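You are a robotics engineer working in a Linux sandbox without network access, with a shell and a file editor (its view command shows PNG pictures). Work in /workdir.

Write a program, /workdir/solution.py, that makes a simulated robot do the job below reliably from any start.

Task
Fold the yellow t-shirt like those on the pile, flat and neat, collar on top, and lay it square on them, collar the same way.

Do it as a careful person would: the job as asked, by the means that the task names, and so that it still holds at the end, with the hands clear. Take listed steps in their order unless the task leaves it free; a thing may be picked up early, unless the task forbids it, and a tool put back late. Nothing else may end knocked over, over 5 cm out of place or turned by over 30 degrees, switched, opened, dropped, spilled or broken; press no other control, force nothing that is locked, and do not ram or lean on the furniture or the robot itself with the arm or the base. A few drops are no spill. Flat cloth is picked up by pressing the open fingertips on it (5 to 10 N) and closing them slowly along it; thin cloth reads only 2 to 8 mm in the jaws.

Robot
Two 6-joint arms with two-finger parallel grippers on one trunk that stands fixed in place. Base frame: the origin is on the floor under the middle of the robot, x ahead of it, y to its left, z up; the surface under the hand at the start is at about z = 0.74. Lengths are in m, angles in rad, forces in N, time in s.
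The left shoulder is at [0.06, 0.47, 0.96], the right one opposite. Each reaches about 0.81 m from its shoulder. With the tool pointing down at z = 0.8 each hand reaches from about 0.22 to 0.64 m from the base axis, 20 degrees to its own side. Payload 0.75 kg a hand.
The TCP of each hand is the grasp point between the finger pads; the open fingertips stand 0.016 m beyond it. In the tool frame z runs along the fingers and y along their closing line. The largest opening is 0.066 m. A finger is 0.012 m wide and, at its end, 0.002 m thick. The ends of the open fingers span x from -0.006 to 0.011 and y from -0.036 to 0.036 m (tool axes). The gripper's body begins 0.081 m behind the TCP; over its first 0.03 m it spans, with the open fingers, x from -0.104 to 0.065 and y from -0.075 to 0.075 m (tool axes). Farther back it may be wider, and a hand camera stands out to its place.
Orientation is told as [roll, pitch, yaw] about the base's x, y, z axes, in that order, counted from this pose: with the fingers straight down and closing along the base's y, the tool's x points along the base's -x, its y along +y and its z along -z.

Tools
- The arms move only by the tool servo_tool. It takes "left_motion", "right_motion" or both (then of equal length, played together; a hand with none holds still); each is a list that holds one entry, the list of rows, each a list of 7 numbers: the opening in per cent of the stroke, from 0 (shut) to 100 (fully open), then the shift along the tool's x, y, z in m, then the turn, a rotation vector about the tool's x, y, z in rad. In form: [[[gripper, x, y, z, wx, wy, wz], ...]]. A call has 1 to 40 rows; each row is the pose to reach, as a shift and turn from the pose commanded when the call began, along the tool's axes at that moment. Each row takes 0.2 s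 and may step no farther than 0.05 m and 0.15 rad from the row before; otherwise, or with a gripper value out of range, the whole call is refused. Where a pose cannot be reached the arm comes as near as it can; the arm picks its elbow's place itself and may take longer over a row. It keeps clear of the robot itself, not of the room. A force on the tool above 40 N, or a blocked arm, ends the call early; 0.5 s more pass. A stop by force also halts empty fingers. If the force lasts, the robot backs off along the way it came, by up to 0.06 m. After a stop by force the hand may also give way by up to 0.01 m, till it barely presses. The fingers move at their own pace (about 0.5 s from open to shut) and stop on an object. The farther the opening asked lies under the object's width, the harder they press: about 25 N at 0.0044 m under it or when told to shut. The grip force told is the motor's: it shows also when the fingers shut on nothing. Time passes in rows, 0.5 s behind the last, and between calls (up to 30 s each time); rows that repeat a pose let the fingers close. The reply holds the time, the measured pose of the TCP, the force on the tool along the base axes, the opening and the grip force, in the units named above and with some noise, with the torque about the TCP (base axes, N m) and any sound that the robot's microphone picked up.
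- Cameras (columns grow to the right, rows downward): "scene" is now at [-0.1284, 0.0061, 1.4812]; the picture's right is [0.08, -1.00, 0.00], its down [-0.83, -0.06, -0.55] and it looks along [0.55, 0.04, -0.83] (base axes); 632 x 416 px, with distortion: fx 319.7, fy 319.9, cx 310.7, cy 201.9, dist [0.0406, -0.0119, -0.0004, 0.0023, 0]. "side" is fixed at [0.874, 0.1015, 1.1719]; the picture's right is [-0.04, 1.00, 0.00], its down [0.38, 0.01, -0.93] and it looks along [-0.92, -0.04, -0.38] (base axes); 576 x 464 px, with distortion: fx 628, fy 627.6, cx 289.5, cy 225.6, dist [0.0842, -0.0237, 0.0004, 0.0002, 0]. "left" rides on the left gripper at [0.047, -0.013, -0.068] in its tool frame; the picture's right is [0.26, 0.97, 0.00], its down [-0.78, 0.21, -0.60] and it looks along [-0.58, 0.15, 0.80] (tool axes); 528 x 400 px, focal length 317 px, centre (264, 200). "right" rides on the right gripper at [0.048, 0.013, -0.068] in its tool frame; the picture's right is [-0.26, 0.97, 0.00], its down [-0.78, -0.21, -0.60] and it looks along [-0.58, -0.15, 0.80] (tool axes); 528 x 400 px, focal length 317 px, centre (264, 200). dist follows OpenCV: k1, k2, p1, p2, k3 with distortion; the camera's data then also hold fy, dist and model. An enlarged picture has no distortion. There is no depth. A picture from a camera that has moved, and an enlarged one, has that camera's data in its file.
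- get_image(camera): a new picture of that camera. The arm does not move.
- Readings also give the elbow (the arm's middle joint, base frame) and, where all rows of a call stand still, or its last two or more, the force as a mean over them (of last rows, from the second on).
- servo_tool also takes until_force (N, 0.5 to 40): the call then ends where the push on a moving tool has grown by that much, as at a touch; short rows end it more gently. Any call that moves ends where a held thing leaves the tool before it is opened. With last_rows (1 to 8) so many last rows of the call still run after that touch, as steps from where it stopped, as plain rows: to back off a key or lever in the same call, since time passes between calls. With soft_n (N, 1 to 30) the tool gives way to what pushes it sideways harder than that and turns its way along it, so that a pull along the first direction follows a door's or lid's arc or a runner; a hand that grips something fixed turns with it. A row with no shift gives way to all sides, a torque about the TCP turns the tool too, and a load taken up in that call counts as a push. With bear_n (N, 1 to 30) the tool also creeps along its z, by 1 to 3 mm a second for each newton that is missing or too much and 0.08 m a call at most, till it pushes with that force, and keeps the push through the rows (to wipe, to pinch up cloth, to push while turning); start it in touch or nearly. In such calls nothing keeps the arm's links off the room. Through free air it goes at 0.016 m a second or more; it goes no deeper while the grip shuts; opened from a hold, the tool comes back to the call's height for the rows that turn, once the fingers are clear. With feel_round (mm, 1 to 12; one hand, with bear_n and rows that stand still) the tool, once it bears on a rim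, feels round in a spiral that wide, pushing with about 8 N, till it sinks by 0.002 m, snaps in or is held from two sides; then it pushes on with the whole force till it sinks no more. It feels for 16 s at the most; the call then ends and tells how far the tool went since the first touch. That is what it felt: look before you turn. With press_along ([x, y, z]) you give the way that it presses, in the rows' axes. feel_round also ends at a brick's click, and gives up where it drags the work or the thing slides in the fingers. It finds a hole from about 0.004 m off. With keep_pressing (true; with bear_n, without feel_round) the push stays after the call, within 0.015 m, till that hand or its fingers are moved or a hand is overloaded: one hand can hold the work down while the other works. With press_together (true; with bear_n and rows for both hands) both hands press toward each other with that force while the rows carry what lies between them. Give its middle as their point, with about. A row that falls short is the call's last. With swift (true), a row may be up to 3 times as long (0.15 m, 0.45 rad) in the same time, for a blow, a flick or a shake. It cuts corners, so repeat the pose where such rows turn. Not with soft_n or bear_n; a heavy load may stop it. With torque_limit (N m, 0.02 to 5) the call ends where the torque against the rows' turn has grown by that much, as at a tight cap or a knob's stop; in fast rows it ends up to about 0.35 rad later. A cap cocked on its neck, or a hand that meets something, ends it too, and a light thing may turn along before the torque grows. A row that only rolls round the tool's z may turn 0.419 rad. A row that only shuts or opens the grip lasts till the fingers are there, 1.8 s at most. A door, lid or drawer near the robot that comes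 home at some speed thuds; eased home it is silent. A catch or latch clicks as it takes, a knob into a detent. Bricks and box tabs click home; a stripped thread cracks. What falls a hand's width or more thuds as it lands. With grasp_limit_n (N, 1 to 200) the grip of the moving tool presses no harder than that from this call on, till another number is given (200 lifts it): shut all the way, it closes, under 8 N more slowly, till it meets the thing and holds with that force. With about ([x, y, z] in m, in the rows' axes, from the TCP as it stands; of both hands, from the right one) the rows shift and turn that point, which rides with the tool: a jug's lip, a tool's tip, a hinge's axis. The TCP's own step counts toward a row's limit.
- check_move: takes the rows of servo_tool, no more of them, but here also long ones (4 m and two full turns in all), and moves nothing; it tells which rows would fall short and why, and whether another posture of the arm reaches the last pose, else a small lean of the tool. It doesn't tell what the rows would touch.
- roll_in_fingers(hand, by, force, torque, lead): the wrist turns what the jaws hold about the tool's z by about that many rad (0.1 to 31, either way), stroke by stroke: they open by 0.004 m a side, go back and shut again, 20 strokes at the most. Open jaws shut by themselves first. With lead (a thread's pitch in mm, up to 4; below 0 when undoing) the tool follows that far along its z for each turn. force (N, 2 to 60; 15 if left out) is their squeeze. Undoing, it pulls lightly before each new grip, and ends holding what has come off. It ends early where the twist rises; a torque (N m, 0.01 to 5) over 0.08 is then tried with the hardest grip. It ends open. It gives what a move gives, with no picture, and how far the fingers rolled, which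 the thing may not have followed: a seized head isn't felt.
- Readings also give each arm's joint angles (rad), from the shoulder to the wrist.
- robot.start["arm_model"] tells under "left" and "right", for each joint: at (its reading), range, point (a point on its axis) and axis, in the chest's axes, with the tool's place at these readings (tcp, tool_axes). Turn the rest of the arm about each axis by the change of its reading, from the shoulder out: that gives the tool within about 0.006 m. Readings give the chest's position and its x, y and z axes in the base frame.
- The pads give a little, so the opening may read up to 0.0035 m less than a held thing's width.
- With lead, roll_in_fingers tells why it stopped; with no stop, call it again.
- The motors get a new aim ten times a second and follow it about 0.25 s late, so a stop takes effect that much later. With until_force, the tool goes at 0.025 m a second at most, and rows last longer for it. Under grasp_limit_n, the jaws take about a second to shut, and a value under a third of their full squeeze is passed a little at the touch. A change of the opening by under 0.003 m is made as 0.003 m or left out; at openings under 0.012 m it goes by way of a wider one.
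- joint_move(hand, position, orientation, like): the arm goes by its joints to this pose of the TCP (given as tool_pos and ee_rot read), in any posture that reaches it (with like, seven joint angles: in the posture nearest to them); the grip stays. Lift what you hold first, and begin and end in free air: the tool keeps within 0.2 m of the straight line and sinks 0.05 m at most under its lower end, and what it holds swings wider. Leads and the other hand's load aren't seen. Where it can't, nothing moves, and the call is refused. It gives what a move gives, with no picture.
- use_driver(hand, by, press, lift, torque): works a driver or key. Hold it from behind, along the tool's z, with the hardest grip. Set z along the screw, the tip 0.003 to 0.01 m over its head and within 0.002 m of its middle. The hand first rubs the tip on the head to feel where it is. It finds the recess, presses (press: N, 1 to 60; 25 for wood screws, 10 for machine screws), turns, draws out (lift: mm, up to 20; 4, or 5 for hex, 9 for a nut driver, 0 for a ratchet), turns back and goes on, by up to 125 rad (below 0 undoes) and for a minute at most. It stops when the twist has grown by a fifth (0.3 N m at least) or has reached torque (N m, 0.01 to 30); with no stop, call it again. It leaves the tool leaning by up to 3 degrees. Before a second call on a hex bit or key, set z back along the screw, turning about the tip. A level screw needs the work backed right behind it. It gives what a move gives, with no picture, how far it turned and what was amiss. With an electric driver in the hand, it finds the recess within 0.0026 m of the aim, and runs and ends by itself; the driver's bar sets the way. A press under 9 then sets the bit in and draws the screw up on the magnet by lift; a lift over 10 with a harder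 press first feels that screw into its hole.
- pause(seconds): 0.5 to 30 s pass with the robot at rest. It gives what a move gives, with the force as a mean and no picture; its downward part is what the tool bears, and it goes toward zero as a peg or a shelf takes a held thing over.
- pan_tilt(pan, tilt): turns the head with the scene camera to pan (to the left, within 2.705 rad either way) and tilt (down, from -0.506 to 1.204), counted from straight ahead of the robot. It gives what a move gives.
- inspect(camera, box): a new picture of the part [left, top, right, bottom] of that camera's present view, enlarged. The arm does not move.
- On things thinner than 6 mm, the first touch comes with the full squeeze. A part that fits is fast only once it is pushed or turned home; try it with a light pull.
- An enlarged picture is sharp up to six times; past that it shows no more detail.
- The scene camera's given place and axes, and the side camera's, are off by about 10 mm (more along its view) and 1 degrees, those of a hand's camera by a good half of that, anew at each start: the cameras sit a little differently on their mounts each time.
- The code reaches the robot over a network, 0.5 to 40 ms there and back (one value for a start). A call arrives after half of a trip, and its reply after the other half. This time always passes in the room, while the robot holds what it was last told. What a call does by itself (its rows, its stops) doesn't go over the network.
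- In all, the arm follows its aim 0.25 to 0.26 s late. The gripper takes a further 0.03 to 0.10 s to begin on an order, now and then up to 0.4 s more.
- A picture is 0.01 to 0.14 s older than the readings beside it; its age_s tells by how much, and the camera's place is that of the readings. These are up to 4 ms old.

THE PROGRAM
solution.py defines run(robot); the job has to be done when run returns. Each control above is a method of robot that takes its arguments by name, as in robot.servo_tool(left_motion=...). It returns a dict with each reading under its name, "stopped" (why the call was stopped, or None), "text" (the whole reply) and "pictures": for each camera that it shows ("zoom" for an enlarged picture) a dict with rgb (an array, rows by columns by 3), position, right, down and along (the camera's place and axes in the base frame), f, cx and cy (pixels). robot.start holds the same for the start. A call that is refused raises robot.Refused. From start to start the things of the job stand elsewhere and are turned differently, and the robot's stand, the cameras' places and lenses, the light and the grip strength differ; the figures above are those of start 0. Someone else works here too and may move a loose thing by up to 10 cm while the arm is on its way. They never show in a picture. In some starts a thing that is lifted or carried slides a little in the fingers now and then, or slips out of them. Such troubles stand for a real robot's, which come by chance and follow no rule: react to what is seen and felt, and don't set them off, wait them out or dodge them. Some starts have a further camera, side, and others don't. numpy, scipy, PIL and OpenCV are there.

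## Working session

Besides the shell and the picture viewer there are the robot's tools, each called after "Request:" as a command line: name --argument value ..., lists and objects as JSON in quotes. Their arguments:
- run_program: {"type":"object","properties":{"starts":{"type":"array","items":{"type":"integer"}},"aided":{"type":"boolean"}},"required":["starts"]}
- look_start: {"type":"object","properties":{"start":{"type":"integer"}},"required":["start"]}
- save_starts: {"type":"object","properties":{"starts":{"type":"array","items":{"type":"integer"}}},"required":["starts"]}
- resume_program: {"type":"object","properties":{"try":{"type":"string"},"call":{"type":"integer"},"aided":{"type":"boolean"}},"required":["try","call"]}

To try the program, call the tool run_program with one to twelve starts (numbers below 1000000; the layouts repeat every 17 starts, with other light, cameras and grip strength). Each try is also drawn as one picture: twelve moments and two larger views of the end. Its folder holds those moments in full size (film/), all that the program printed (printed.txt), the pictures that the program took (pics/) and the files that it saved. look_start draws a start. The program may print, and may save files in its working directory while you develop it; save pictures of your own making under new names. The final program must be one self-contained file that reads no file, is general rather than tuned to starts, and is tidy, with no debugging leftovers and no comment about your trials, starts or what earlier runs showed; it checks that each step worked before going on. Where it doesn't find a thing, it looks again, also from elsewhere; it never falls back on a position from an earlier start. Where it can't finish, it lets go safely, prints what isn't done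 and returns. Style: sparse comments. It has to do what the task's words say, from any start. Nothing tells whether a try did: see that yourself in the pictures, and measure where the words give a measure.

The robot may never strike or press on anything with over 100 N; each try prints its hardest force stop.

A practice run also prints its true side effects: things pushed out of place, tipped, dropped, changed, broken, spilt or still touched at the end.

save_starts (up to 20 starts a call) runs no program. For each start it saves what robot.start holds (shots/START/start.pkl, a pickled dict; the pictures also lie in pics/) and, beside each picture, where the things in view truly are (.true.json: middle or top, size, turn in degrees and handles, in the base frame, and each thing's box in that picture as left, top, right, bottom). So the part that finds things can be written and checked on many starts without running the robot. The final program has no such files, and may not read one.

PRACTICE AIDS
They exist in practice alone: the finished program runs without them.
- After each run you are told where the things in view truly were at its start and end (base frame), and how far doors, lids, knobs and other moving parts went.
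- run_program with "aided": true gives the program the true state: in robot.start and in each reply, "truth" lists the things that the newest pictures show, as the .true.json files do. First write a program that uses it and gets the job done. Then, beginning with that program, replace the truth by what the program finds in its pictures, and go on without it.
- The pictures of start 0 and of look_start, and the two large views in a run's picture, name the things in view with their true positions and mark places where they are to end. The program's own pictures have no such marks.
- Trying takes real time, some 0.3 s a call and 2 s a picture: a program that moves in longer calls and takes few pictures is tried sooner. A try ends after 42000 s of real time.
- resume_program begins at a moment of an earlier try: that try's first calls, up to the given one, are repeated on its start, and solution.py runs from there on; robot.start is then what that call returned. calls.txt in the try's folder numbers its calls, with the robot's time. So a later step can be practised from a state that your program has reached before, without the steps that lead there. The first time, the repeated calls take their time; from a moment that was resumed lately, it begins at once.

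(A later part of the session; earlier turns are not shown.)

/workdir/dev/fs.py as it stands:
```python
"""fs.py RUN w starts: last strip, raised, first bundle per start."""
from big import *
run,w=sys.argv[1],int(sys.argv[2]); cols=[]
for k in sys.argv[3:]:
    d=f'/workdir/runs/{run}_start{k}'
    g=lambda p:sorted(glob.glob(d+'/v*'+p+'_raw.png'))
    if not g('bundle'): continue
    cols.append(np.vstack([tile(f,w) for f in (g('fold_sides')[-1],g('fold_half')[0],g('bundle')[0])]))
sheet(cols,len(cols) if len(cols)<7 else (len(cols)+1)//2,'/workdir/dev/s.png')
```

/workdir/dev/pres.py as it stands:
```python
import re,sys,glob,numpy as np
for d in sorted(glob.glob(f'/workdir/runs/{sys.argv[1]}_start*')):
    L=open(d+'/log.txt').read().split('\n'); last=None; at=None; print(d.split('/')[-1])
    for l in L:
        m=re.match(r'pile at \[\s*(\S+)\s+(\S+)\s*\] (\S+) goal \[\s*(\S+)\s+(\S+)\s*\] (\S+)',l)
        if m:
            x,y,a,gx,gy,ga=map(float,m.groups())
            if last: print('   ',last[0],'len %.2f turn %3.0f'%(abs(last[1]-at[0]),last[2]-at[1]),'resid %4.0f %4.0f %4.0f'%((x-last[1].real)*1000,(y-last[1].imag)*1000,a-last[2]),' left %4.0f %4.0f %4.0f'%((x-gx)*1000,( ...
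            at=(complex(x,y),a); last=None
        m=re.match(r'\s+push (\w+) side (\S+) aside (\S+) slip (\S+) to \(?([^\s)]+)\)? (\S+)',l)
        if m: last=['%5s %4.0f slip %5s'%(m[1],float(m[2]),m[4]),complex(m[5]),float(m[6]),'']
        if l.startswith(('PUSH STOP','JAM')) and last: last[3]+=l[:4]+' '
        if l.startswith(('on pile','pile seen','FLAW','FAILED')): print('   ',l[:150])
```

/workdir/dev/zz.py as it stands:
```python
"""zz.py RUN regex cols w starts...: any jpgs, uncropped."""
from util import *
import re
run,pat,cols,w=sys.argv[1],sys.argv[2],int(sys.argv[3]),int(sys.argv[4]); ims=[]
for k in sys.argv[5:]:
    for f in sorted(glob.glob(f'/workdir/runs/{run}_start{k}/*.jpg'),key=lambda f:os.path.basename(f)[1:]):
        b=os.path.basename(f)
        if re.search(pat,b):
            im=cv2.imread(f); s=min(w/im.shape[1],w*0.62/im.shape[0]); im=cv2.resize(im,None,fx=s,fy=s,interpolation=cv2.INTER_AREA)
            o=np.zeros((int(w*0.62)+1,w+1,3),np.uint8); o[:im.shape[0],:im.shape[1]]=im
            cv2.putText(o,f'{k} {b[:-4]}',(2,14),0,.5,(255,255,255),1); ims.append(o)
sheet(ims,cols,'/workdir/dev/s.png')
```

```bash
cd /workdir/dev; python3 pres.py 024 | cut -c1-150; python3 fs.py 024 310 62 65 68 69 70 71
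```

```text
024_start62
    right  180 slip   0.1 len 0.14 turn  11 resid    3   11   -9  left   -1 -335  -30 JAM  
    right   90 slip   0.2 len 0.24 turn  28 resid    7    0    5  left   19  -95    3 
    FAILED a move was stopped
    right   90 slip  0.08 len 0.09 turn  -2 resid   19  -88    5  left -104  293   38 
    right  -90 slip  0.12 len 0.27 turn -24 resid  -30   -6    1  left -100   18   15 
    right   90 slip -0.16 len 0.03 turn  -2 resid    1   10    1  left  -87   56   14 
    right  -90 slip  0.16 len 0.02 turn   0 resid   -4  -10   -1  left  -93   31   13 
    right   90 slip -0.16 len 0.02 turn   0 resid    2   10    1  left  -84   55   14 
    right  -90 slip  0.16 len 0.02 turn   0 resid   -3   -9   -2  left  -89   31   12 
    right   90 slip -0.16 len 0.01 turn   0 resid    1   10    4  left  -81   54   16 
    right  -90 slip  0.08 len 0.02 turn  -1 resid   -2   -9   -2  left  -85   30   13 
    right   90 slip -0.08 len 0.01 turn   0 resid    2   10    2  left  -78   54   15 
    right  -90 slip  0.08 len 0.02 turn  -1 resid   -1   -9   -2  left  -82   30   12 
    right   90 slip   0.0 len 0.01 turn   0 resid    2    9    3  left  -76   53   15 
    right    0 slip -0.18 len 0.09 turn -13 resid   14   15    5  left   19   25    7 
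024_start65
    right   90 slip -0.05 len 0.30 turn -35 resid    5    0    4  left    0   -4    7 
    pile seen [-0.002 -0.001]
    FLAW the folded shirt is not the size of the others
    on pile [-0.003 -0.003] -9 corners [[0.012, -0.001], [0.018, 0.035], [-0.019, -0.005], [-0.025, -0.041]]
    FLAW the shirt does not lie square on the pile
     left  -90 slip -0.03 len 0.28 turn  33 resid   12    5    2  left   13   19    5 
024_start68
    FLAW the folded shirt is not square
    right  180 slip  0.01 len 0.16 turn   5 resid   -7  -19    8  left    0 -443    9 
    right   90 slip  0.06 len 0.44 turn -13 resid   44   -4  -14  left   57  -12  -18 
     left  -90 slip -0.14 len 0.12 turn  14 resid   17    1    0  left   15 -117   -4 
    right   90 slip  0.17 len 0.12 turn   7 resid    6   -1    6  left   21    4    9 
    pile seen [-0.001 -0.001]
    on pile [-0.005 -0.013] -5 corners [[-0.002, -0.013], [0.008, 0.005], [-0.009, -0.013], [-0.019, -0.031]]
    FLAW the shirt does not lie square on the pile
     left  -90 slip   0.2 len 0.23 turn  26 resid  -14   -8   -4  left  -82  240   34 
    right  -90 slip  0.12 len 0.26 turn -29 resid  -27   -3   -6  left  -41   -9   -1 
    right    0 slip  0.16 len 0.05 turn   2 resid    6   -7    1  left   10  -19    2 
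024_start69
    right   90 slip -0.19 len 0.44 turn -25 resid  -22   -5    0  left  -26   -2    0 
    FAILED a move was stopped
    right   90 slip -0.16 len 0.08 turn   0 resid   -6  -77    0  left  -89  425  -25 
    right  -90 slip  0.01 len 0.19 turn   6 resid   -2    9   -5  left  -64  241  -24 
    right  -90 slip  0.03 len 0.25 turn  22 resid   -3   12   -5  left    5   10   -7 
024_start70
    FLAW the folded shirt is not the size of the others
    right   90 slip -0.01 len 0.34 turn -10 resid  -28    1   10  left  -31   -3   12 
    right  -90 slip  0.07 len 0.08 turn  -7 resid   -6    5   -5  left   -9  -68    0 JAM  JAM  
    right   90 slip -0.16 len 0.06 turn  -2 resid  -13    6    6  left  -21   -2    4 
    pile seen [-0. -0.]
    FLAW the folded shirt is not the size of the others
    on pile [0.002 0.004] -5 corners [[0.005, 0.017], [0.018, 0.034], [-0.0, -0.009], [-0.014, -0.026]]
    FLAW the shirt does not lie square on the pile
     left  -90 slip  0.09 len 0.17 turn   4 resid    3   -9   -1  left  -56  167   -5 JAM  
    right  -90 slip  0.01 len 0.18 turn   5 resid   19   12    8  left   19    8    8 JAM  JAM  
024_start71
    right  180 slip -0.08 len 0.07 turn   0 resid   -6    6   -8  left   46 -290    1 
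    right   90 slip  0.08 len 0.29 turn   0 resid   21   -1   -6  left   16  -10   -5 
    pile seen [-0.001 -0.003]
    on pile [-0.006  0.007] -9 corners [[-0.0, -0.001], [0.02, 0.031], [-0.011, 0.016], [-0.031, -0.016]]
    FLAW the shirt does not lie square on the pile
     left  -90 slip  0.12 len 0.18 turn  26 resid  -11  -10   -6  left  -69   92    5 
    right  -90 slip  0.08 len 0.11 turn  -3 resid    1   -8    1  left  -28  -14    3 
    right    0 slip  0.08 len 0.03 turn  -2 resid  -26  -10    0  left  -26  -13    1 
    right    0 slip  0.16 len 0.03 turn   0 resid  -26  -13    2  left  -24  -14    3 
024_start73
    FLAW the folded shirt is not the size of the others
    right   90 slip  0.12 len 0.28 turn  25 resid   21    9   -3  left   60 -197    3 
    right  180 slip -0.08 len 0.04 turn  -2 resid    1    2    1  left   16 -195    2 
    right   90 slip   0.0 len 0.19 turn   0 resid    7    2    1  left    7    1    3 
    pile seen [-0.001 -0.001]
    FLAW the folded shirt is not the size of the others
    on pile [-0.003 -0.002] -6 corners [[0.001, 0.0], [0.013, 0.022], [-0.008, -0.004], [-0.02, -0.026]]
    FLAW the shirt does not lie square on the pile
     left  -90 slip  0.01 len 0.24 turn   7 resid    9    2    0  left   14  257   30 
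    right  -90 slip -0.12 len 0.25 turn -29 resid   -4   -9   -4  left  -11   -4   -3 
024_start74
    right  180 slip  0.01 len 0.07 turn   7 resid  -10   -5    6  left  -14 -349  -13 
    right   90 slip  0.01 len 0.34 turn  10 resid    5    5    1  left   16   -1   -2 
    pile seen [-0.     0.001]
    on pile [-0.009  0.002] -2 corners [[-0.017, 0.007], [0.004, 0.013], [-0.002, -0.002], [-0.023, -0.008]]
     left  -90 slip  0.17 len 0.18 turn  10 resid    1   -4   -2  left    0  188   32 
    right  -90 slip  0.04 len 0.19 turn -28 resid  -14   -3   -4  left  -11   -9    0 
024_start76
    right  180 slip  0.01 len 0.06 turn   5 resid    1  -13    7  left  116 -415   29 
    right   90 slip -0.04 len 0.43 turn -25 resid   -6    2    4  left  -10    2    8 
    pile seen [-0.    -0.001]
    on pile [-0.002 -0.01 ] -1 corners [[-0.007, -0.007], [0.006, -0.003], [0.002, -0.014], [-0.011, -0.018]]
     left  -90 slip  0.11 len 0.22 turn  19 resid  -13  -13   -2  left -105  164    9 
    right  -90 slip  0.15 len 0.20 turn  -5 resid    1    6    4  left    2    3    8 JAM  
024_start77
    right   90 slip -0.04 len 0.34 turn -29 resid   11    0    1  left   11   -6    2 
    pile seen [-0.     0.002]
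    on pile [0.002 0.   ] -2 corners [[-0.001, 0.003], [0.013, 0.012], [0.005, -0.002], [-0.009, -0.011]]
     left  -90 slip -0.07 len 0.17 turn   9 resid   14    0    1  left  -30  172  -16 
    right  -90 slip -0.06 len 0.18 turn  15 resid   10    7    6  left    9    2    5 JAM  JAM  JAM  
024_start78
    right  180 slip   0.0 len 0.09 turn   3 resid    0   16   -5  left   69 -365    6 
    right   90 slip  0.08 len 0.38 turn   0 resid   47    9  -10  left   45   13   -4 
     left  -90 slip -0.16 len 0.12 turn   0 resid    3   -2   -2  left   21 -108   -6 
    right   90 slip  0.17 len 0.11 turn   9 resid   10   -2    6  left   18   -4    9 
    pile seen [-0.    -0.001]
    FLAW the folded shirt is not square
    on pile [-0.014 -0.004] -9 corners [[-0.008, -0.012], [0.012, 0.02], [-0.02, 0.003], [-0.039, -0.028]]
    FLAW the shirt does not lie square on the pile
     left  -90 slip   0.1 len 0.19 turn  16 resid   -3   -7   -3  left  -72  175   14 
    right  -90 slip  0.06 len 0.20 turn -11 resid   -8  -14   -3  left  -10  -22    0 
    right   90 slip -0.16 len 0.02 turn   0 resid   -8   14    9  left  -18    8    9 
024_start81
    right  180 slip  0.02 len 0.16 turn  14 resid    9    5   -8  left   14 -325  -18 JAM  
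    right   90 slip  0.11 len 0.21 turn  24 resid    3    5    7  left   24 -111   13 
    right   90 slip  0.06 len 0.11 turn -12 resid    7    7   -7  left    9   -1   -6 
    pile seen [-0.    -0.001]
    on pile [0.    0.005] -3 corners [[0.003, 0.007], [0.008, 0.018], [-0.003, 0.003], [-0.008, -0.008]]
     left  -90 slip  0.22 len 0.18 turn  41 resid  -10  -10    3  left  -89  205   63 
    right  -90 slip  -0.0 len 0.27 turn -57 resid  -29  201   44  left  -47  142   50 JAM  JAM  JAM  JAM  
    right  -90 slip  0.02 len 0.21 turn -42 resid   -9   -8   -1  left  -23  -69    7 JAM  JAM  JAM  
    right   90 slip -0.01 len 0.07 turn  -6 resid   -8   12    7  left   -5   13    8 
```

View /workdir/dev/s.png

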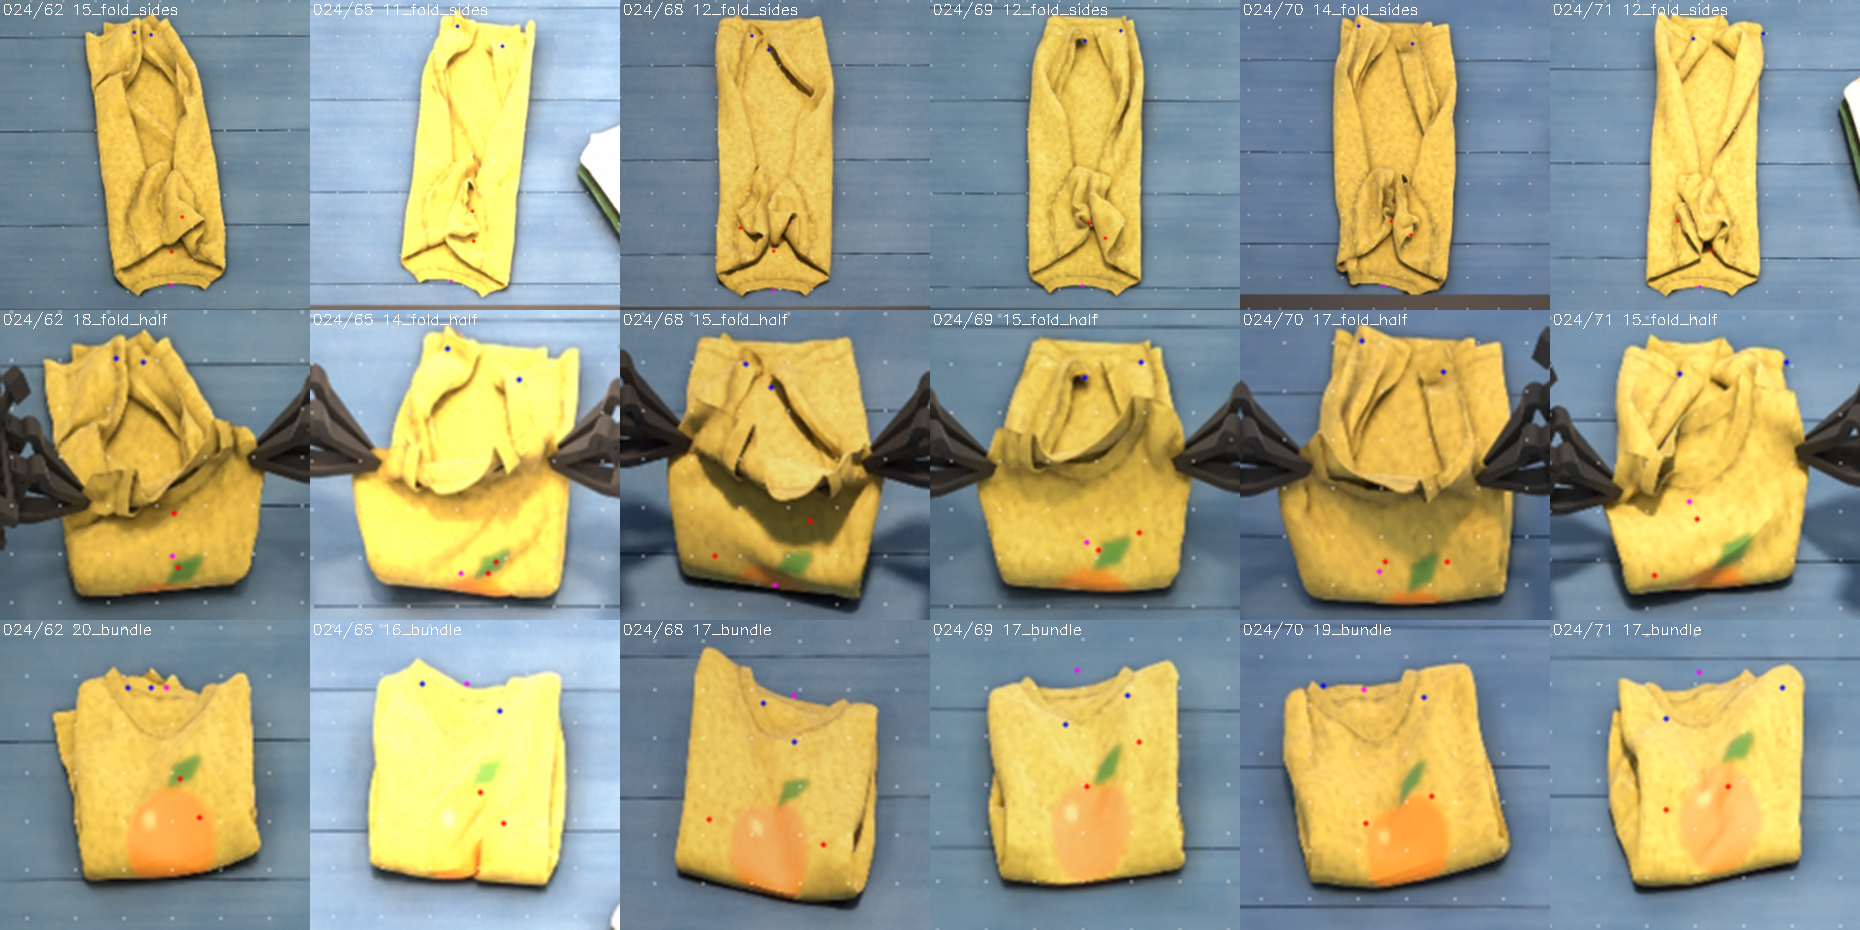

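```bash
cd /workdir/dev; python3 fs.py 024 310 73 74 76 77 78 81; cd ../runs; for k in 62 65 68 69 70 71 73 74 76 77 78 81; do echo "== $k  v$((k%17)) arc $((k%17%2)) high $((k%17/2%2))"; grep 'flap from' 024_start$k/log.txt | awk '{printf "%s ",$4}'; grep -c '^tuck' 024_start$k/log.txt; grep 'profile' 024_start$k/log.txt | tail -2; grep 'hem end' 024_start$k/log.txt; grep '   bundle' 024_start$k/log.txt | sed 's/np.float64//g' | cut -c1-95| uniq | head -3; done
```

```text
== 62  v11 arc 1 high 1
0.211 0.154 3
   profile left [86, 89, 94, 99, 103, 108, 114, 116]
   profile right [89, 90, 86, 82, 75, 66, 58, 41]
hem end -0.403 goal [0.658 0.018] from [ 0.302 -0.012] span 0.164
   bundle [0.599 0.016] 4 [0.214 0.203] fill 0.872 out [(0.013), (0.001)] leaf 143 [ 0.001 -0.0
== 65  v14 arc 0 high 1
0.207 0.16 0
   profile left [88, 89, 88, 85, 86, 86, 87, 78]
   profile right [85, 86, 84, 84, 84, 83, 82, 81]
hem end -0.407 goal [0.658 0.013] from [0.294 0.06 ] span 0.163
   bundle [0.594 0.01 ] -5 [0.217 0.2  ] fill 0.898 out [(0.002), (0.003)] leaf 67 [ 0.005 -0.0
   bundle [0.595 0.013] 0 [0.226 0.202] fill 0.878 out [(0.004), (0.0)] leaf 72 [ 0.003 -0.022]
   bundle [0.333 0.026] -7 [0.226 0.232] fill 0.825 out [(0.008), (0.007)] leaf 0 
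== 68  v0 arc 0 high 0
0.166 0.162 0
   profile left [83, 84, 82, 84, 88, 90, 96, 97]
   profile right [94, 95, 93, 93, 91, 88, 87, 79]
hem end -0.41 goal [0.659 0.007] from [0.293 0.011] span 0.166
   bundle [0.607 0.019] -9 [0.239 0.208] fill 0.829 out [(0.005), (0.006)] leaf 91 [-0.007 -0.0
   bundle [0.619 0.03 ] -17 [0.232 0.21 ] fill 0.839 out [(0.006), (0.005)] leaf 44 [-0.011 -0.
   bundle [0.356 0.051] -5 [0.219 0.208] fill 0.893 out [(0.002), (0.008)] leaf 74 [-0.015 -0.0
== 69  v1 arc 1 high 0
0.174 0.156 0
   profile left [98, 98, 95, 96, 96, 93, 88, 82]
   profile right [75, 77, 77, 79, 80, 83, 83, 79]
hem end -0.407 goal [0.662 0.005] from [0.296 0.011] span 0.162
   bundle [ 0.606 -0.002] 5 [0.219 0.204] fill 0.893 out [(0.006), (0.006)] leaf 113 [ 0.011 -0
== 70  v2 arc 0 high 1
0.196 0.164 3
   profile left [123, 116, 117, 117, 115, 112, 107, 97]
   profile right [59, 66, 74, 78, 79, 87, 87, 83]
hem end -0.398 goal [0.645 0.014] from [0.274 0.019] span 0.167
   bundle [0.575 0.014] 9 [0.214 0.214] fill 0.915 out [(0.004), (0.005)] leaf 103 [-0.004 -0.0
   bundle [0.574 0.015] 10 [0.215 0.212] fill 0.924 out [(0.002), (0.004)] leaf 103 [-0.004 -0.
   bundle [ 0.316 -0.022] 8 [0.216 0.233] fill 0.854 out [(0.011), (0.008)] leaf 68 [-0.017 -0.
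== 71  v3 arc 1 high 1
0.177 0.161 0
   profile left [84, 83, 81, 80, 78, 74, 71, 74]
   profile right [89, 87, 84, 82, 83, 84, 90, 90]
hem end -0.408 goal [ 0.662 -0.006] from [ 0.3   -0.002] span 0.16
   bundle [ 0.603 -0.014] 5 [0.213 0.208] fill 0.874 out [(0.004), (0.009)] leaf 120 [ 0.029 -0
   bundle [ 0.602 -0.013] 3 [0.218 0.205] fill 0.871 out [(0.004), (0.007)] leaf 127 [ 0.031 -0
   bundle [ 0.356 -0.04 ] -9 [0.211 0.206] fill 0.855 out [(0.01), (0.002)] leaf 93 [ 0.006 -0.
== 73  v5 arc 1 high 0
0.168 0.162 0
   profile left [85, 81, 80, 80, 81, 81, 77, 70]
   profile right [88, 84, 84, 83, 81, 78, 81, 81]
hem end -0.411 goal [ 0.666 -0.   ] from [0.299 0.002] span 0.16
   bundle [0.607 0.001] 3 [0.22  0.214] fill 0.895 out [(0.004), (0.004)] leaf 170 [ 0.017 -0.0
   bundle [0.607 0.001] 3 [0.22  0.214] fill 0.894 out [(0.004), (0.004)] leaf 168 [ 0.017 -0.0
   bundle [ 0.351 -0.014] 0 [0.218 0.216] fill 0.897 out [(0.004), (0.002)] leaf 168 [ 0.011 -0
== 74  v6 arc 0 high 1
0.167 0.156 0
   profile left [78, 78, 79, 84, 86, 87, 92, 92]
   profile right [87, 89, 88, 86, 85, 85, 86, 85]
hem end -0.406 goal [0.658 0.002] from [ 0.292 -0.001] span 0.154
   bundle [0.594 0.001] 4 [0.226 0.199] fill 0.897 out [(0.002), (0.002)] leaf 73 [-0.007 -0.02
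   bundle [0.594 0.002] 6 [0.229 0.198] fill 0.893 out [(0.001), (0.002)] leaf 78 [-0.007 -0.02
   bundle [ 0.338 -0.016] 0 [0.208 0.204] fill 0.892 out [(0.002), (0.002)] leaf 84 [-0.014 -0.
== 76  v8 arc 0 high 0
0.169 0.172 0
   profile left [88, 89, 87, 86, 86, 86, 85, 83]
   profile right [80, 81, 86, 88, 89, 89, 85, 77]
hem end -0.406 goal [0.664 0.007] from [0.301 0.026] span 0.157
   bundle [0.601 0.013] 0 [0.222 0.19 ] fill 0.906 out [(0.003), (0.003)] leaf 97 [ 0.    -0.02
   bundle [0.6   0.013] -1 [0.221 0.189] fill 0.912 out [(0.002), (0.002)] leaf 100 [ 0.001 -0.
   bundle [0.328 0.006] 7 [0.216 0.2  ] fill 0.91 out [(0.003), (0.003)] leaf 103 [-0.008 -0.02
== 77  v9 arc 1 high 0
0.215 0.163 0
   profile left [95, 99, 98, 96, 95, 94, 89, 75]
   profile right [81, 81, 82, 82, 83, 91, 91, 89]
hem end -0.411 goal [0.663 0.009] from [0.298 0.049] span 0.164
   bundle [0.601 0.014] -8 [0.218 0.2  ] fill 0.916 out [(0.003), (0.001)] leaf 180 [ 0.007 -0.
   bundle [0.6   0.014] -7 [0.218 0.2  ] fill 0.92 out [(0.002), (0.001)] leaf 181 [ 0.007 -0.0
   bundle [0.357 0.044] -8 [0.216 0.203] fill 0.915 out [(0.003), (0.002)] leaf 168 [-0.008 -0.
== 78  v10 arc 0 high 1
0.17 0.153 0
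   profile left [79, 82, 82, 83, 86, 85, 85, 82]
   profile right [92, 94, 91, 88, 87, 87, 86, 85]
hem end -0.413 goal [0.667 0.002] from [0.298 0.002] span 0.16
   bundle [ 0.61  -0.002] 0 [0.225 0.199] fill 0.852 out [(0.005), (0.006)] leaf 51 [ 0.018 -0.
   bundle [0.619 0.017] -15 [0.222 0.195] fill 0.854 out [(0.005), (0.009)] leaf 11 [ 0.025 -0.
   bundle [ 0.352 -0.01 ] 0 [0.212 0.208] fill 0.846 out [(0.002), (0.008)] leaf 93 [ 0.007 -0.
== 81  v13 arc 1 high 0
0.219 0.149 0
   profile left [84, 84, 82, 85, 86, 84, 77, 71]
   profile right [93, 93, 94, 92, 95, 96, 96, 94]
hem end -0.411 goal [0.664 0.001] from [ 0.298 -0.001] span 0.166
   bundle [0.604 0.002] 0 [0.227 0.2  ] fill 0.901 out [(0.004), (0.004)] leaf 70 [ 0.019 -0.01
   bundle [0.612 0.008] -2 [0.209 0.196] fill 0.915 out [(0.001), (0.003)] leaf 45 [ 0.015 -0.0
   bundle [0.349 0.006] -9 [0.224 0.204] fill 0.902 out [(0.005), (0.003)] leaf 56 [ 0.01 -0.01
```

View /workdir/dev/s.png

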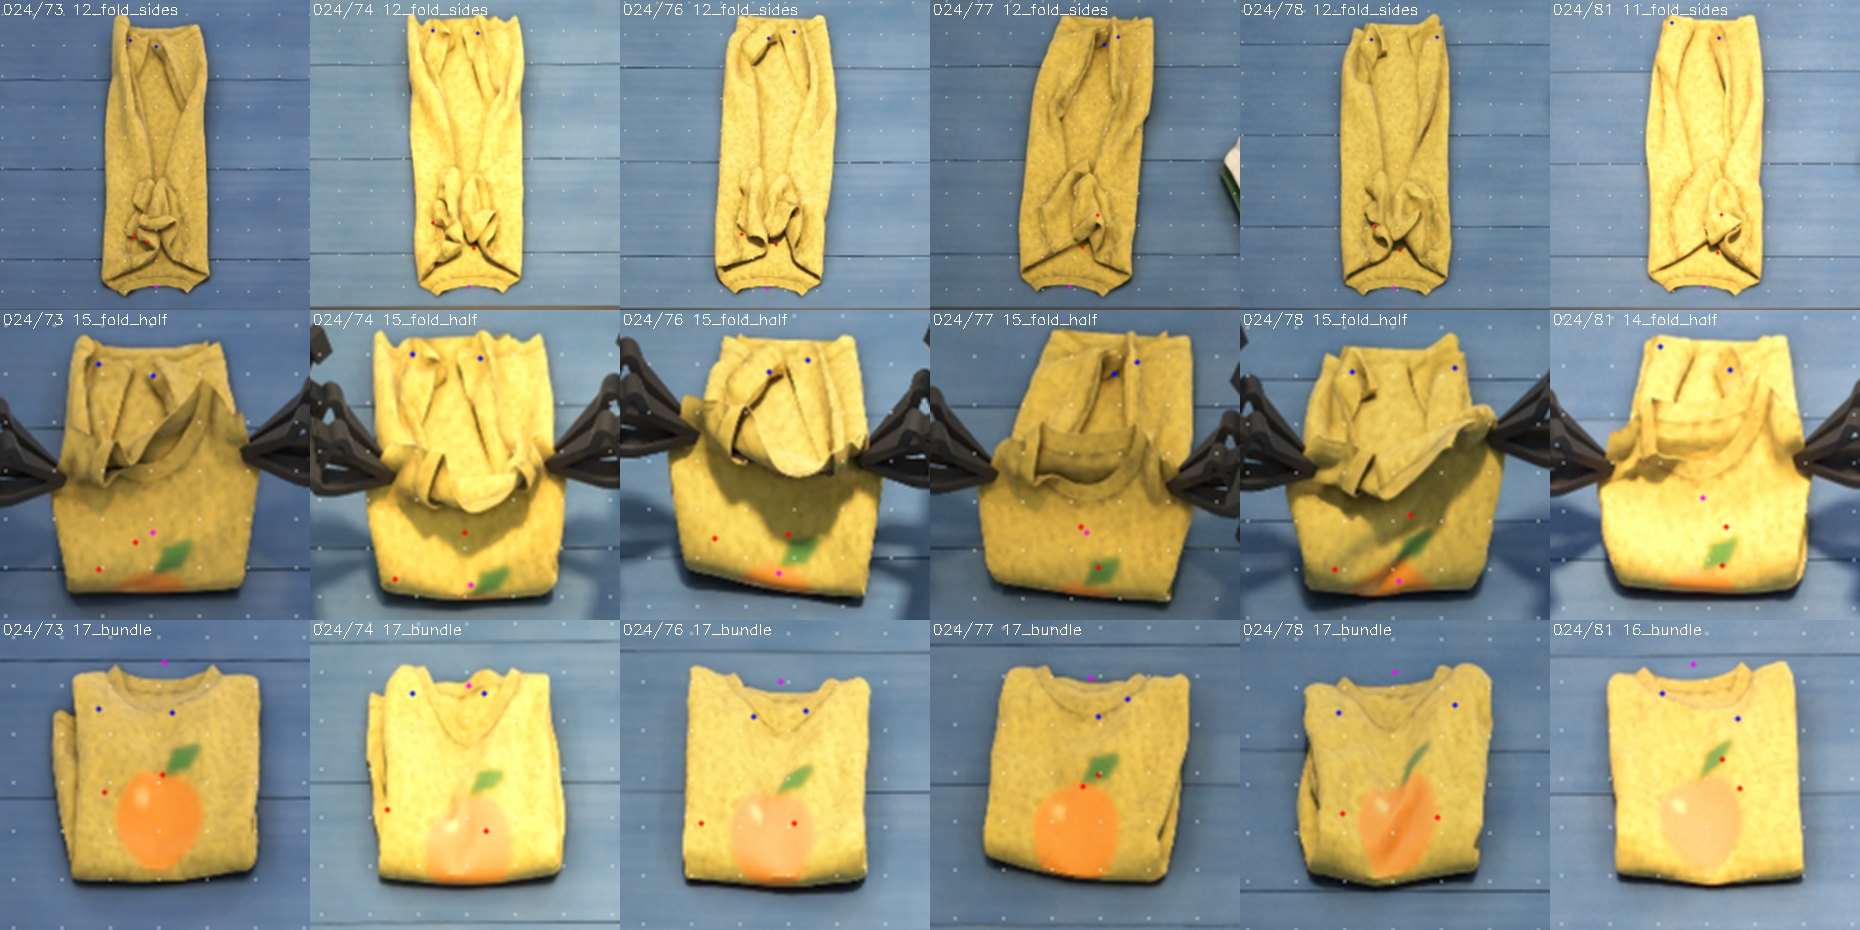

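```bash
cd /workdir/dev; python3 zz.py 024 'nipped|raised|landed' 3 600 71 78 73; cd ../runs; for k in 62 71 78 73 81 68; do echo == $k; grep -A2 '^nipped\|^landed' 024_start$k/log.txt | head -7 | cut -c1-130; grep calibration 024_start$k/log.txt; done
```

```text
== 62
nipped t=155.1 real=4100  
     l [0.3013, 0.061, 0.7787] err [  0   3 -10] rerr 0.02 F [1.5, -1.1, -4.6] w 0.0036 32.3
     r [0.2994, -0.0831, 0.7738] err [-1 -3 -7] rerr 0.02 F [1.0, 1.2, -5.0] w 0.0043 3.2
--
landed t=159.9 real=4463  
     l [0.6523, 0.1121, 0.7901] err [ 0 -1  4] rerr 0.01 F [-2.2, 1.0, 3.0] w 0.0036 32.9
     r [0.6498, -0.0734, 0.793] err [-1  4  5] rerr 0.02 F [-3.1, -1.1, 3.0] w 0.0029 33.5
calibration [ 6.5  1.5  0.8  0.9  0.3  0.4 54.7  0.8] [  5.   1.  -6.  -5.  -7. -11.  -2.  -1.   2.   1.]
== 71
nipped t=116.9 real=3268  
     l [0.299, 0.0673, 0.7742] err [  0   4 -11] rerr 0.02 F [0.9, -1.7, -4.4] w 0.0032 23.7
     r [0.2982, -0.0702, 0.7699] err [ 0 -3 -7] rerr 0.01 F [2.1, 2.6, -4.8] w 0.0036 7.5
--
landed t=121.8 real=3457  
     l [0.6545, 0.0815, 0.7915] err [-2 -5  3] rerr 0.02 F [-1.2, 0.4, 2.9] w 0.0036 23.4
     r [0.6511, -0.0933, 0.7871] err [-4  6  2] rerr 0.02 F [-9.8, -3.0, 3.7] w 0.0032 7.5
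calibration [ 2.1  5.5  0.4  1.6  2.4  0.9  1.  44.6] [ 11.   0.  -0.  -8.   5. -21.  -0.  -0.  -0.   0.]
== 78
nipped t=117.3 real=3599  
     l [0.2961, 0.0727, 0.7734] err [  1   6 -10] rerr 0.02 F [1.2, -0.7, -4.5] w 0.0036 21.1
     r [0.2963, -0.0655, 0.7697] err [-1 -2 -8] rerr 0.02 F [0.2, 2.0, -4.8] w 0.0029 3.0
--
landed t=122.4 real=3821  
     l [0.6631, 0.0928, 0.7935] err [ 2 -1  5] rerr 0.02 F [0.8, -0.6, 2.0] w 0.0034 21.1
     r [0.6602, -0.0855, 0.7917] err [1 3 4] rerr 0.01 F [1.5, 0.1, 1.5] w 0.0028 1.9
calibration [1.1 2.3 0.3 1.  0.5 1.3 1.3 2.5] [ 4.  3.  2. -6.  7.  7.  0.  1. -1. -1.]
== 73
nipped t=118.9 real=3303  
     l [0.2974, 0.0714, 0.7713] err [ 0  3 -8] rerr 0.02 F [1.4, -1.0, -5.3] w 0.0038 9.5
     r [0.2996, -0.0681, 0.7656] err [  0  -3 -10] rerr 0.02 F [-1.0, -0.9, -4.6] w 0.0035 11.3
--
landed t=123.9 real=3505  
     l [0.6584, 0.0843, 0.7907] err [-2 -7  3] rerr 0.02 F [1.2, 0.0, 2.5] w 0.0038 9.9
     r [0.6537, -0.0861, 0.7908] err [-4  6  2] rerr 0.02 F [-4.1, -1.8, 2.7] w 0.0035 11.1
calibration [0.6 3.4 0.2 0.2 0.6 1.2 0.7 1.6] [ 9.  3. 14. -9. -4. 12. -1.  1.  1. -1.]
== 81
nipped t=99.8 real=3052  
     l [0.2985, 0.0703, 0.7712] err [  1   6 -12] rerr 0.03 F [0.0, 0.3, -4.6] w 0.0032 32.8
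     r [0.296, -0.0756, 0.7713] err [ 1 -1 -5] rerr 0.01 F [2.3, 3.0, -5.6] w 0.0035 13.9
--
landed t=104.6 real=3267  
     l [0.6583, 0.0937, 0.7912] err [ 0 -4  3] rerr 0.02 F [-0.7, -0.4, 3.2] w 0.003 32.9
     r [0.6536, -0.0895, 0.7928] err [-3  6  4] rerr 0.02 F [-3.1, -1.1, 3.2] w 0.0035 13.7
calibration [ 2.4  3.5  0.6  0.8  1.7  1.1 60.8  1. ] [  3.  12.   7. -17.  19. -11.  -1.  -1.   1.   0.]
== 68
nipped t=120.6 real=3353  
     l [0.2945, 0.0807, 0.775] err [ 2  4 -8] rerr 0.02 F [3.2, -3.1, -5.7] w 0.0033 33.1
     r [0.287, -0.0609, 0.7763] err [-1 -3 -8] rerr 0.02 F [0.7, 1.6, -4.8] w 0.0042 4.5
--
landed t=125.7 real=3555  
     l [0.66, 0.1033, 0.7926] err [3 0 4] rerr 0.01 F [1.4, -0.6, 2.0] w 0.0033 32.7
     r [0.6475, -0.085, 0.7925] err [-1  4  7] rerr 0.01 F [0.7, 0.0, 1.8] w 0.0039 4.5
calibration [2.1 1.  1.4 0.9 3.1 2.1 6.4] [-5. -6.  3. -4. 26. 21. -1. -0.  1.  0.]
```

View /workdir/dev/s.png

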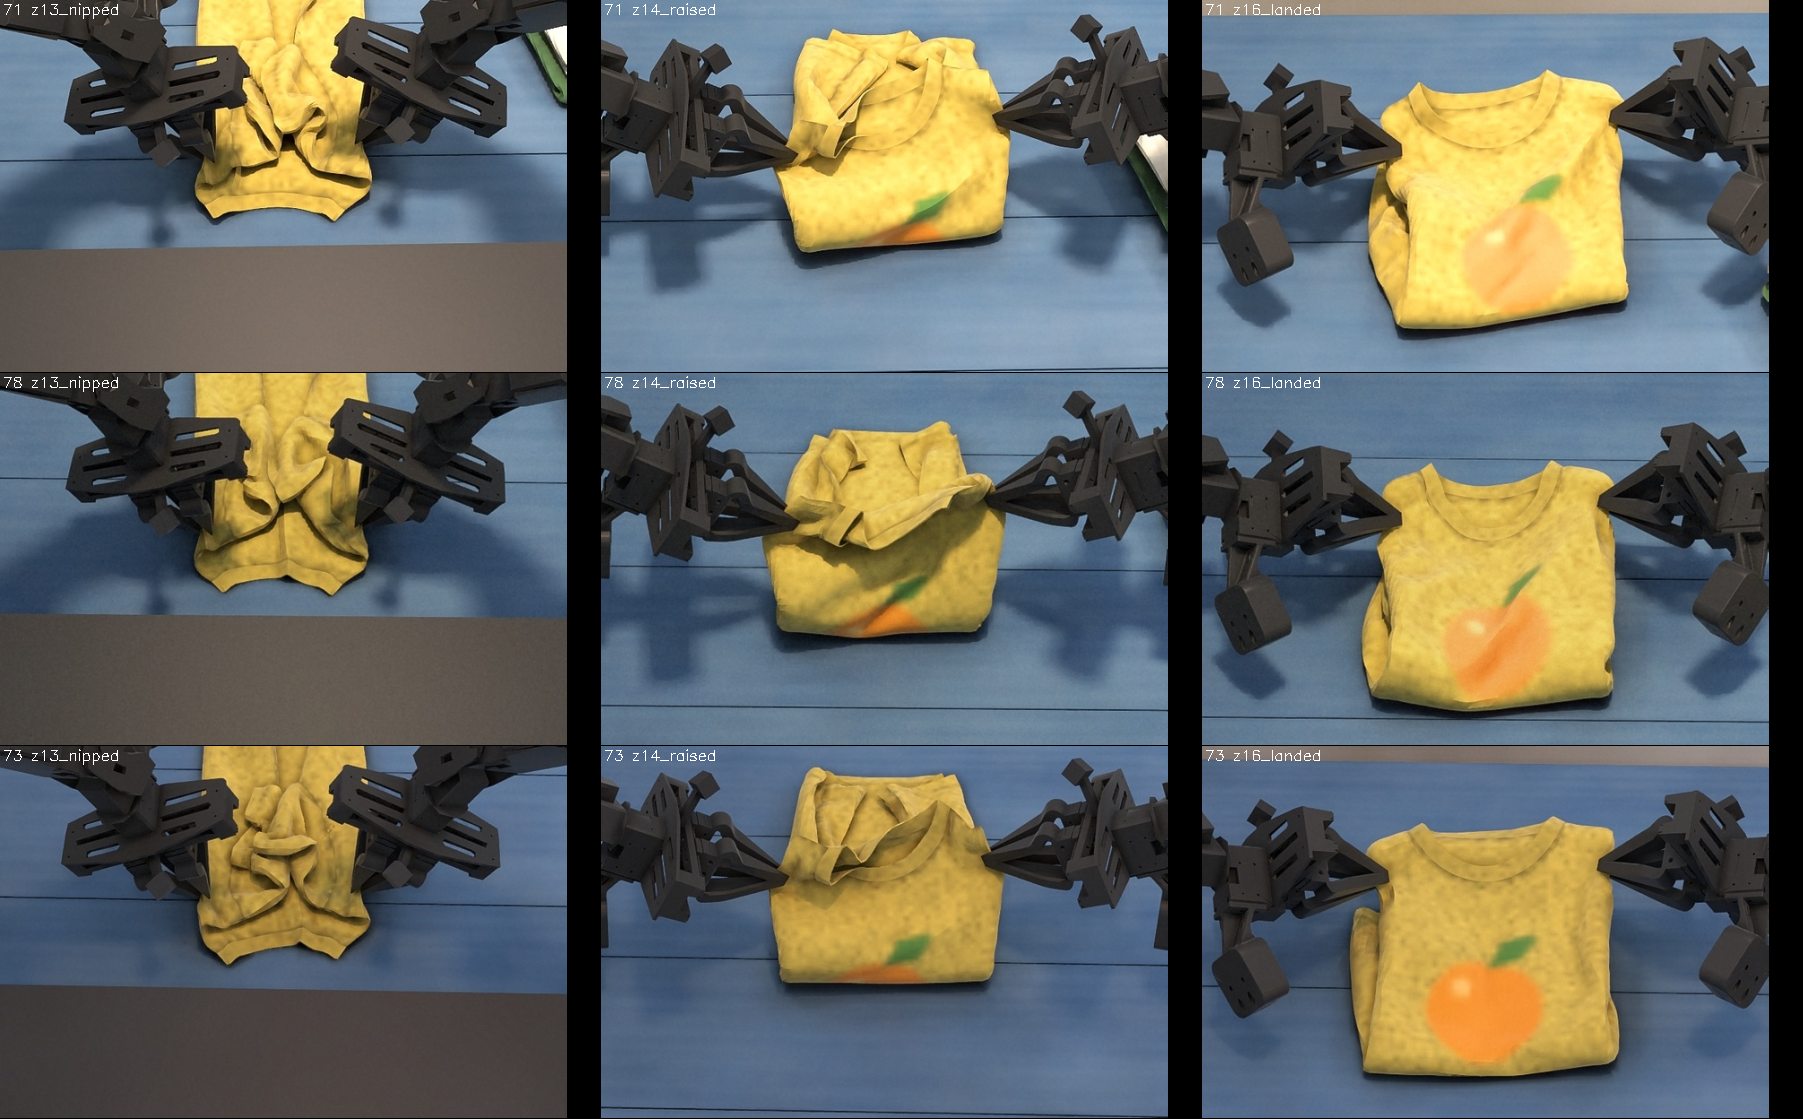

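```bash
cd /workdir/dev; python3 zz.py 024 'there' 4 470 65 68 70 71 73 74 76 77 78 81; cd ../runs; for k in 62 69 71; do echo == $k; grep -B7 -A3 '^STOP' 024_start$k/log.txt | cut -c1-260 | head -24; done
```

```text
== 62
   seg 7 [ 0.395 -0.249] z -1.2 lag [3. 0. 5.] F [-4.7, -4.4, 8.5] 
   seg 8 [ 0.396 -0.217] z 0.2 lag [ 2. -0.  5.] F [-4.3, -2.5, 4.9] 
   seg 9 [ 0.395 -0.186] z 0.2 lag [ 0. -0.  5.] F [-3.7, -4.0, 2.7] 
   pile size [0.221 0.182] 1649
   pile size [0.223 0.184] 1596
pile at [ 0.361 -0.096] 7 goal [ 0.342 -0.001] 4 {'left': 0.0, 'right': np.float64(-0.03499999999999963)}
   push right side 90.0 aside -0.002 slip 0.08 to (0.344-0.007j) 5.0 cost 0.01 0.001 [0.33 0.33 0.33 0.33 0.33 0.33 0.33 0.33]
STOP t=198.0 real=4747 stopped in row 2 (right hand): the force on the tool passed its limit at 40 N (the readings are from after the stop); the commanded pose is now the measured one 
     l [0.2895, 0.4198, 1.0778] err [-1  0 -2] rerr 0.01 F [1.4, -0.8, 2.4] w 0.0391 0.1
     r [0.3834, -0.2184, 0.7746] err [0 0 0] rerr 0.00 F [-0.2, -0.3, 2.9] w 0.0658 0.1
FAILED a move was stopped
== 69
   seg 13 [ 0.326 -0.176] z 0.3 lag [-3.  1.  3.] F [-3.2, -2.0, 1.4] 
   seg 14 [ 0.325 -0.144] z 0.8 lag [-2.  2.  4.] F [-3.0, -3.8, 2.1] 
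   seg 15 [ 0.323 -0.112] z -0.4 lag [-2.  1.  3.] F [-3.9, -3.5, 1.7] 
   pile size [0.214 0.178] 1551
   pile size [0.215 0.179] 1505
pile at [ 0.321 -0.026] 5 goal [ 0.347 -0.024] 5 {'left': 0.0, 'right': np.float64(-0.010500000000000708)}
   push right side 90.0 aside 0.015 slip -0.16 to (0.327+0.05j) 5.0 cost 0.01 0.01 [0.33 0.33 0.33 0.33 0.33 0.33 0.33 0.33]
STOP t=159.0 real=3814 stopped in row 2 (right hand): the force on the tool passed its limit at 48 N (the readings are from after the stop); the commanded pose is now the measured one 
     l [0.2898, 0.4204, 1.0788] err [ 0  0 -1] rerr 0.01 F [2.9, -1.4, 2.3] w 0.0396 0.1
     r [0.3183, -0.1479, 0.7768] err [0 0 0] rerr 0.00 F [0.2, 0.8, 1.5] w 0.066 0.1
FAILED a move was stopped
== 71
right_joint angles: [0.333, 0.105, 0.0, 2.663, -0.398, 0.047, 0.271]
right_elbow: [0.146, -0.44, 1.2521]
right hand out of reach, approached as far as the arm can: row 1 (row 1: the arm can't take that pose from this posture; short by 0.004 m and 0.0 rad)
right joints allow a turn about the tool's z of: [2.967, -4.014]
chest position: [-0.0001, 0.0, 0.9601]
chest axes: [[1.0, 0.0, 0.0], [0.0, 1.0, 0.0], [0.0, 0.0, 1.0]]
head pan, tilt: [-0.002, 0.869] ['stopped', 'text', 't', 'left_tool_pos', 'left_ee_rot', 'left_force', 'left_torque', 'left_width', 'left_finger_force', 'left_joint angles', 'left_elbow', 'right_tool_pos', 'right_ee_rot', 'right_force', 'right_torque', 'right_
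STOP t=226.1 real=5439  
     l [0.292, 0.4204, 1.0796] err [2 0 0] rerr 0.01 F [1.4, -1.3, 0.2] w 0.04 0.1
     r [0.3116, -0.3864, 0.7838] err [0 0 0] rerr 0.00 F [0.8, 0.9, 2.8] w 0.0659 0.0
```

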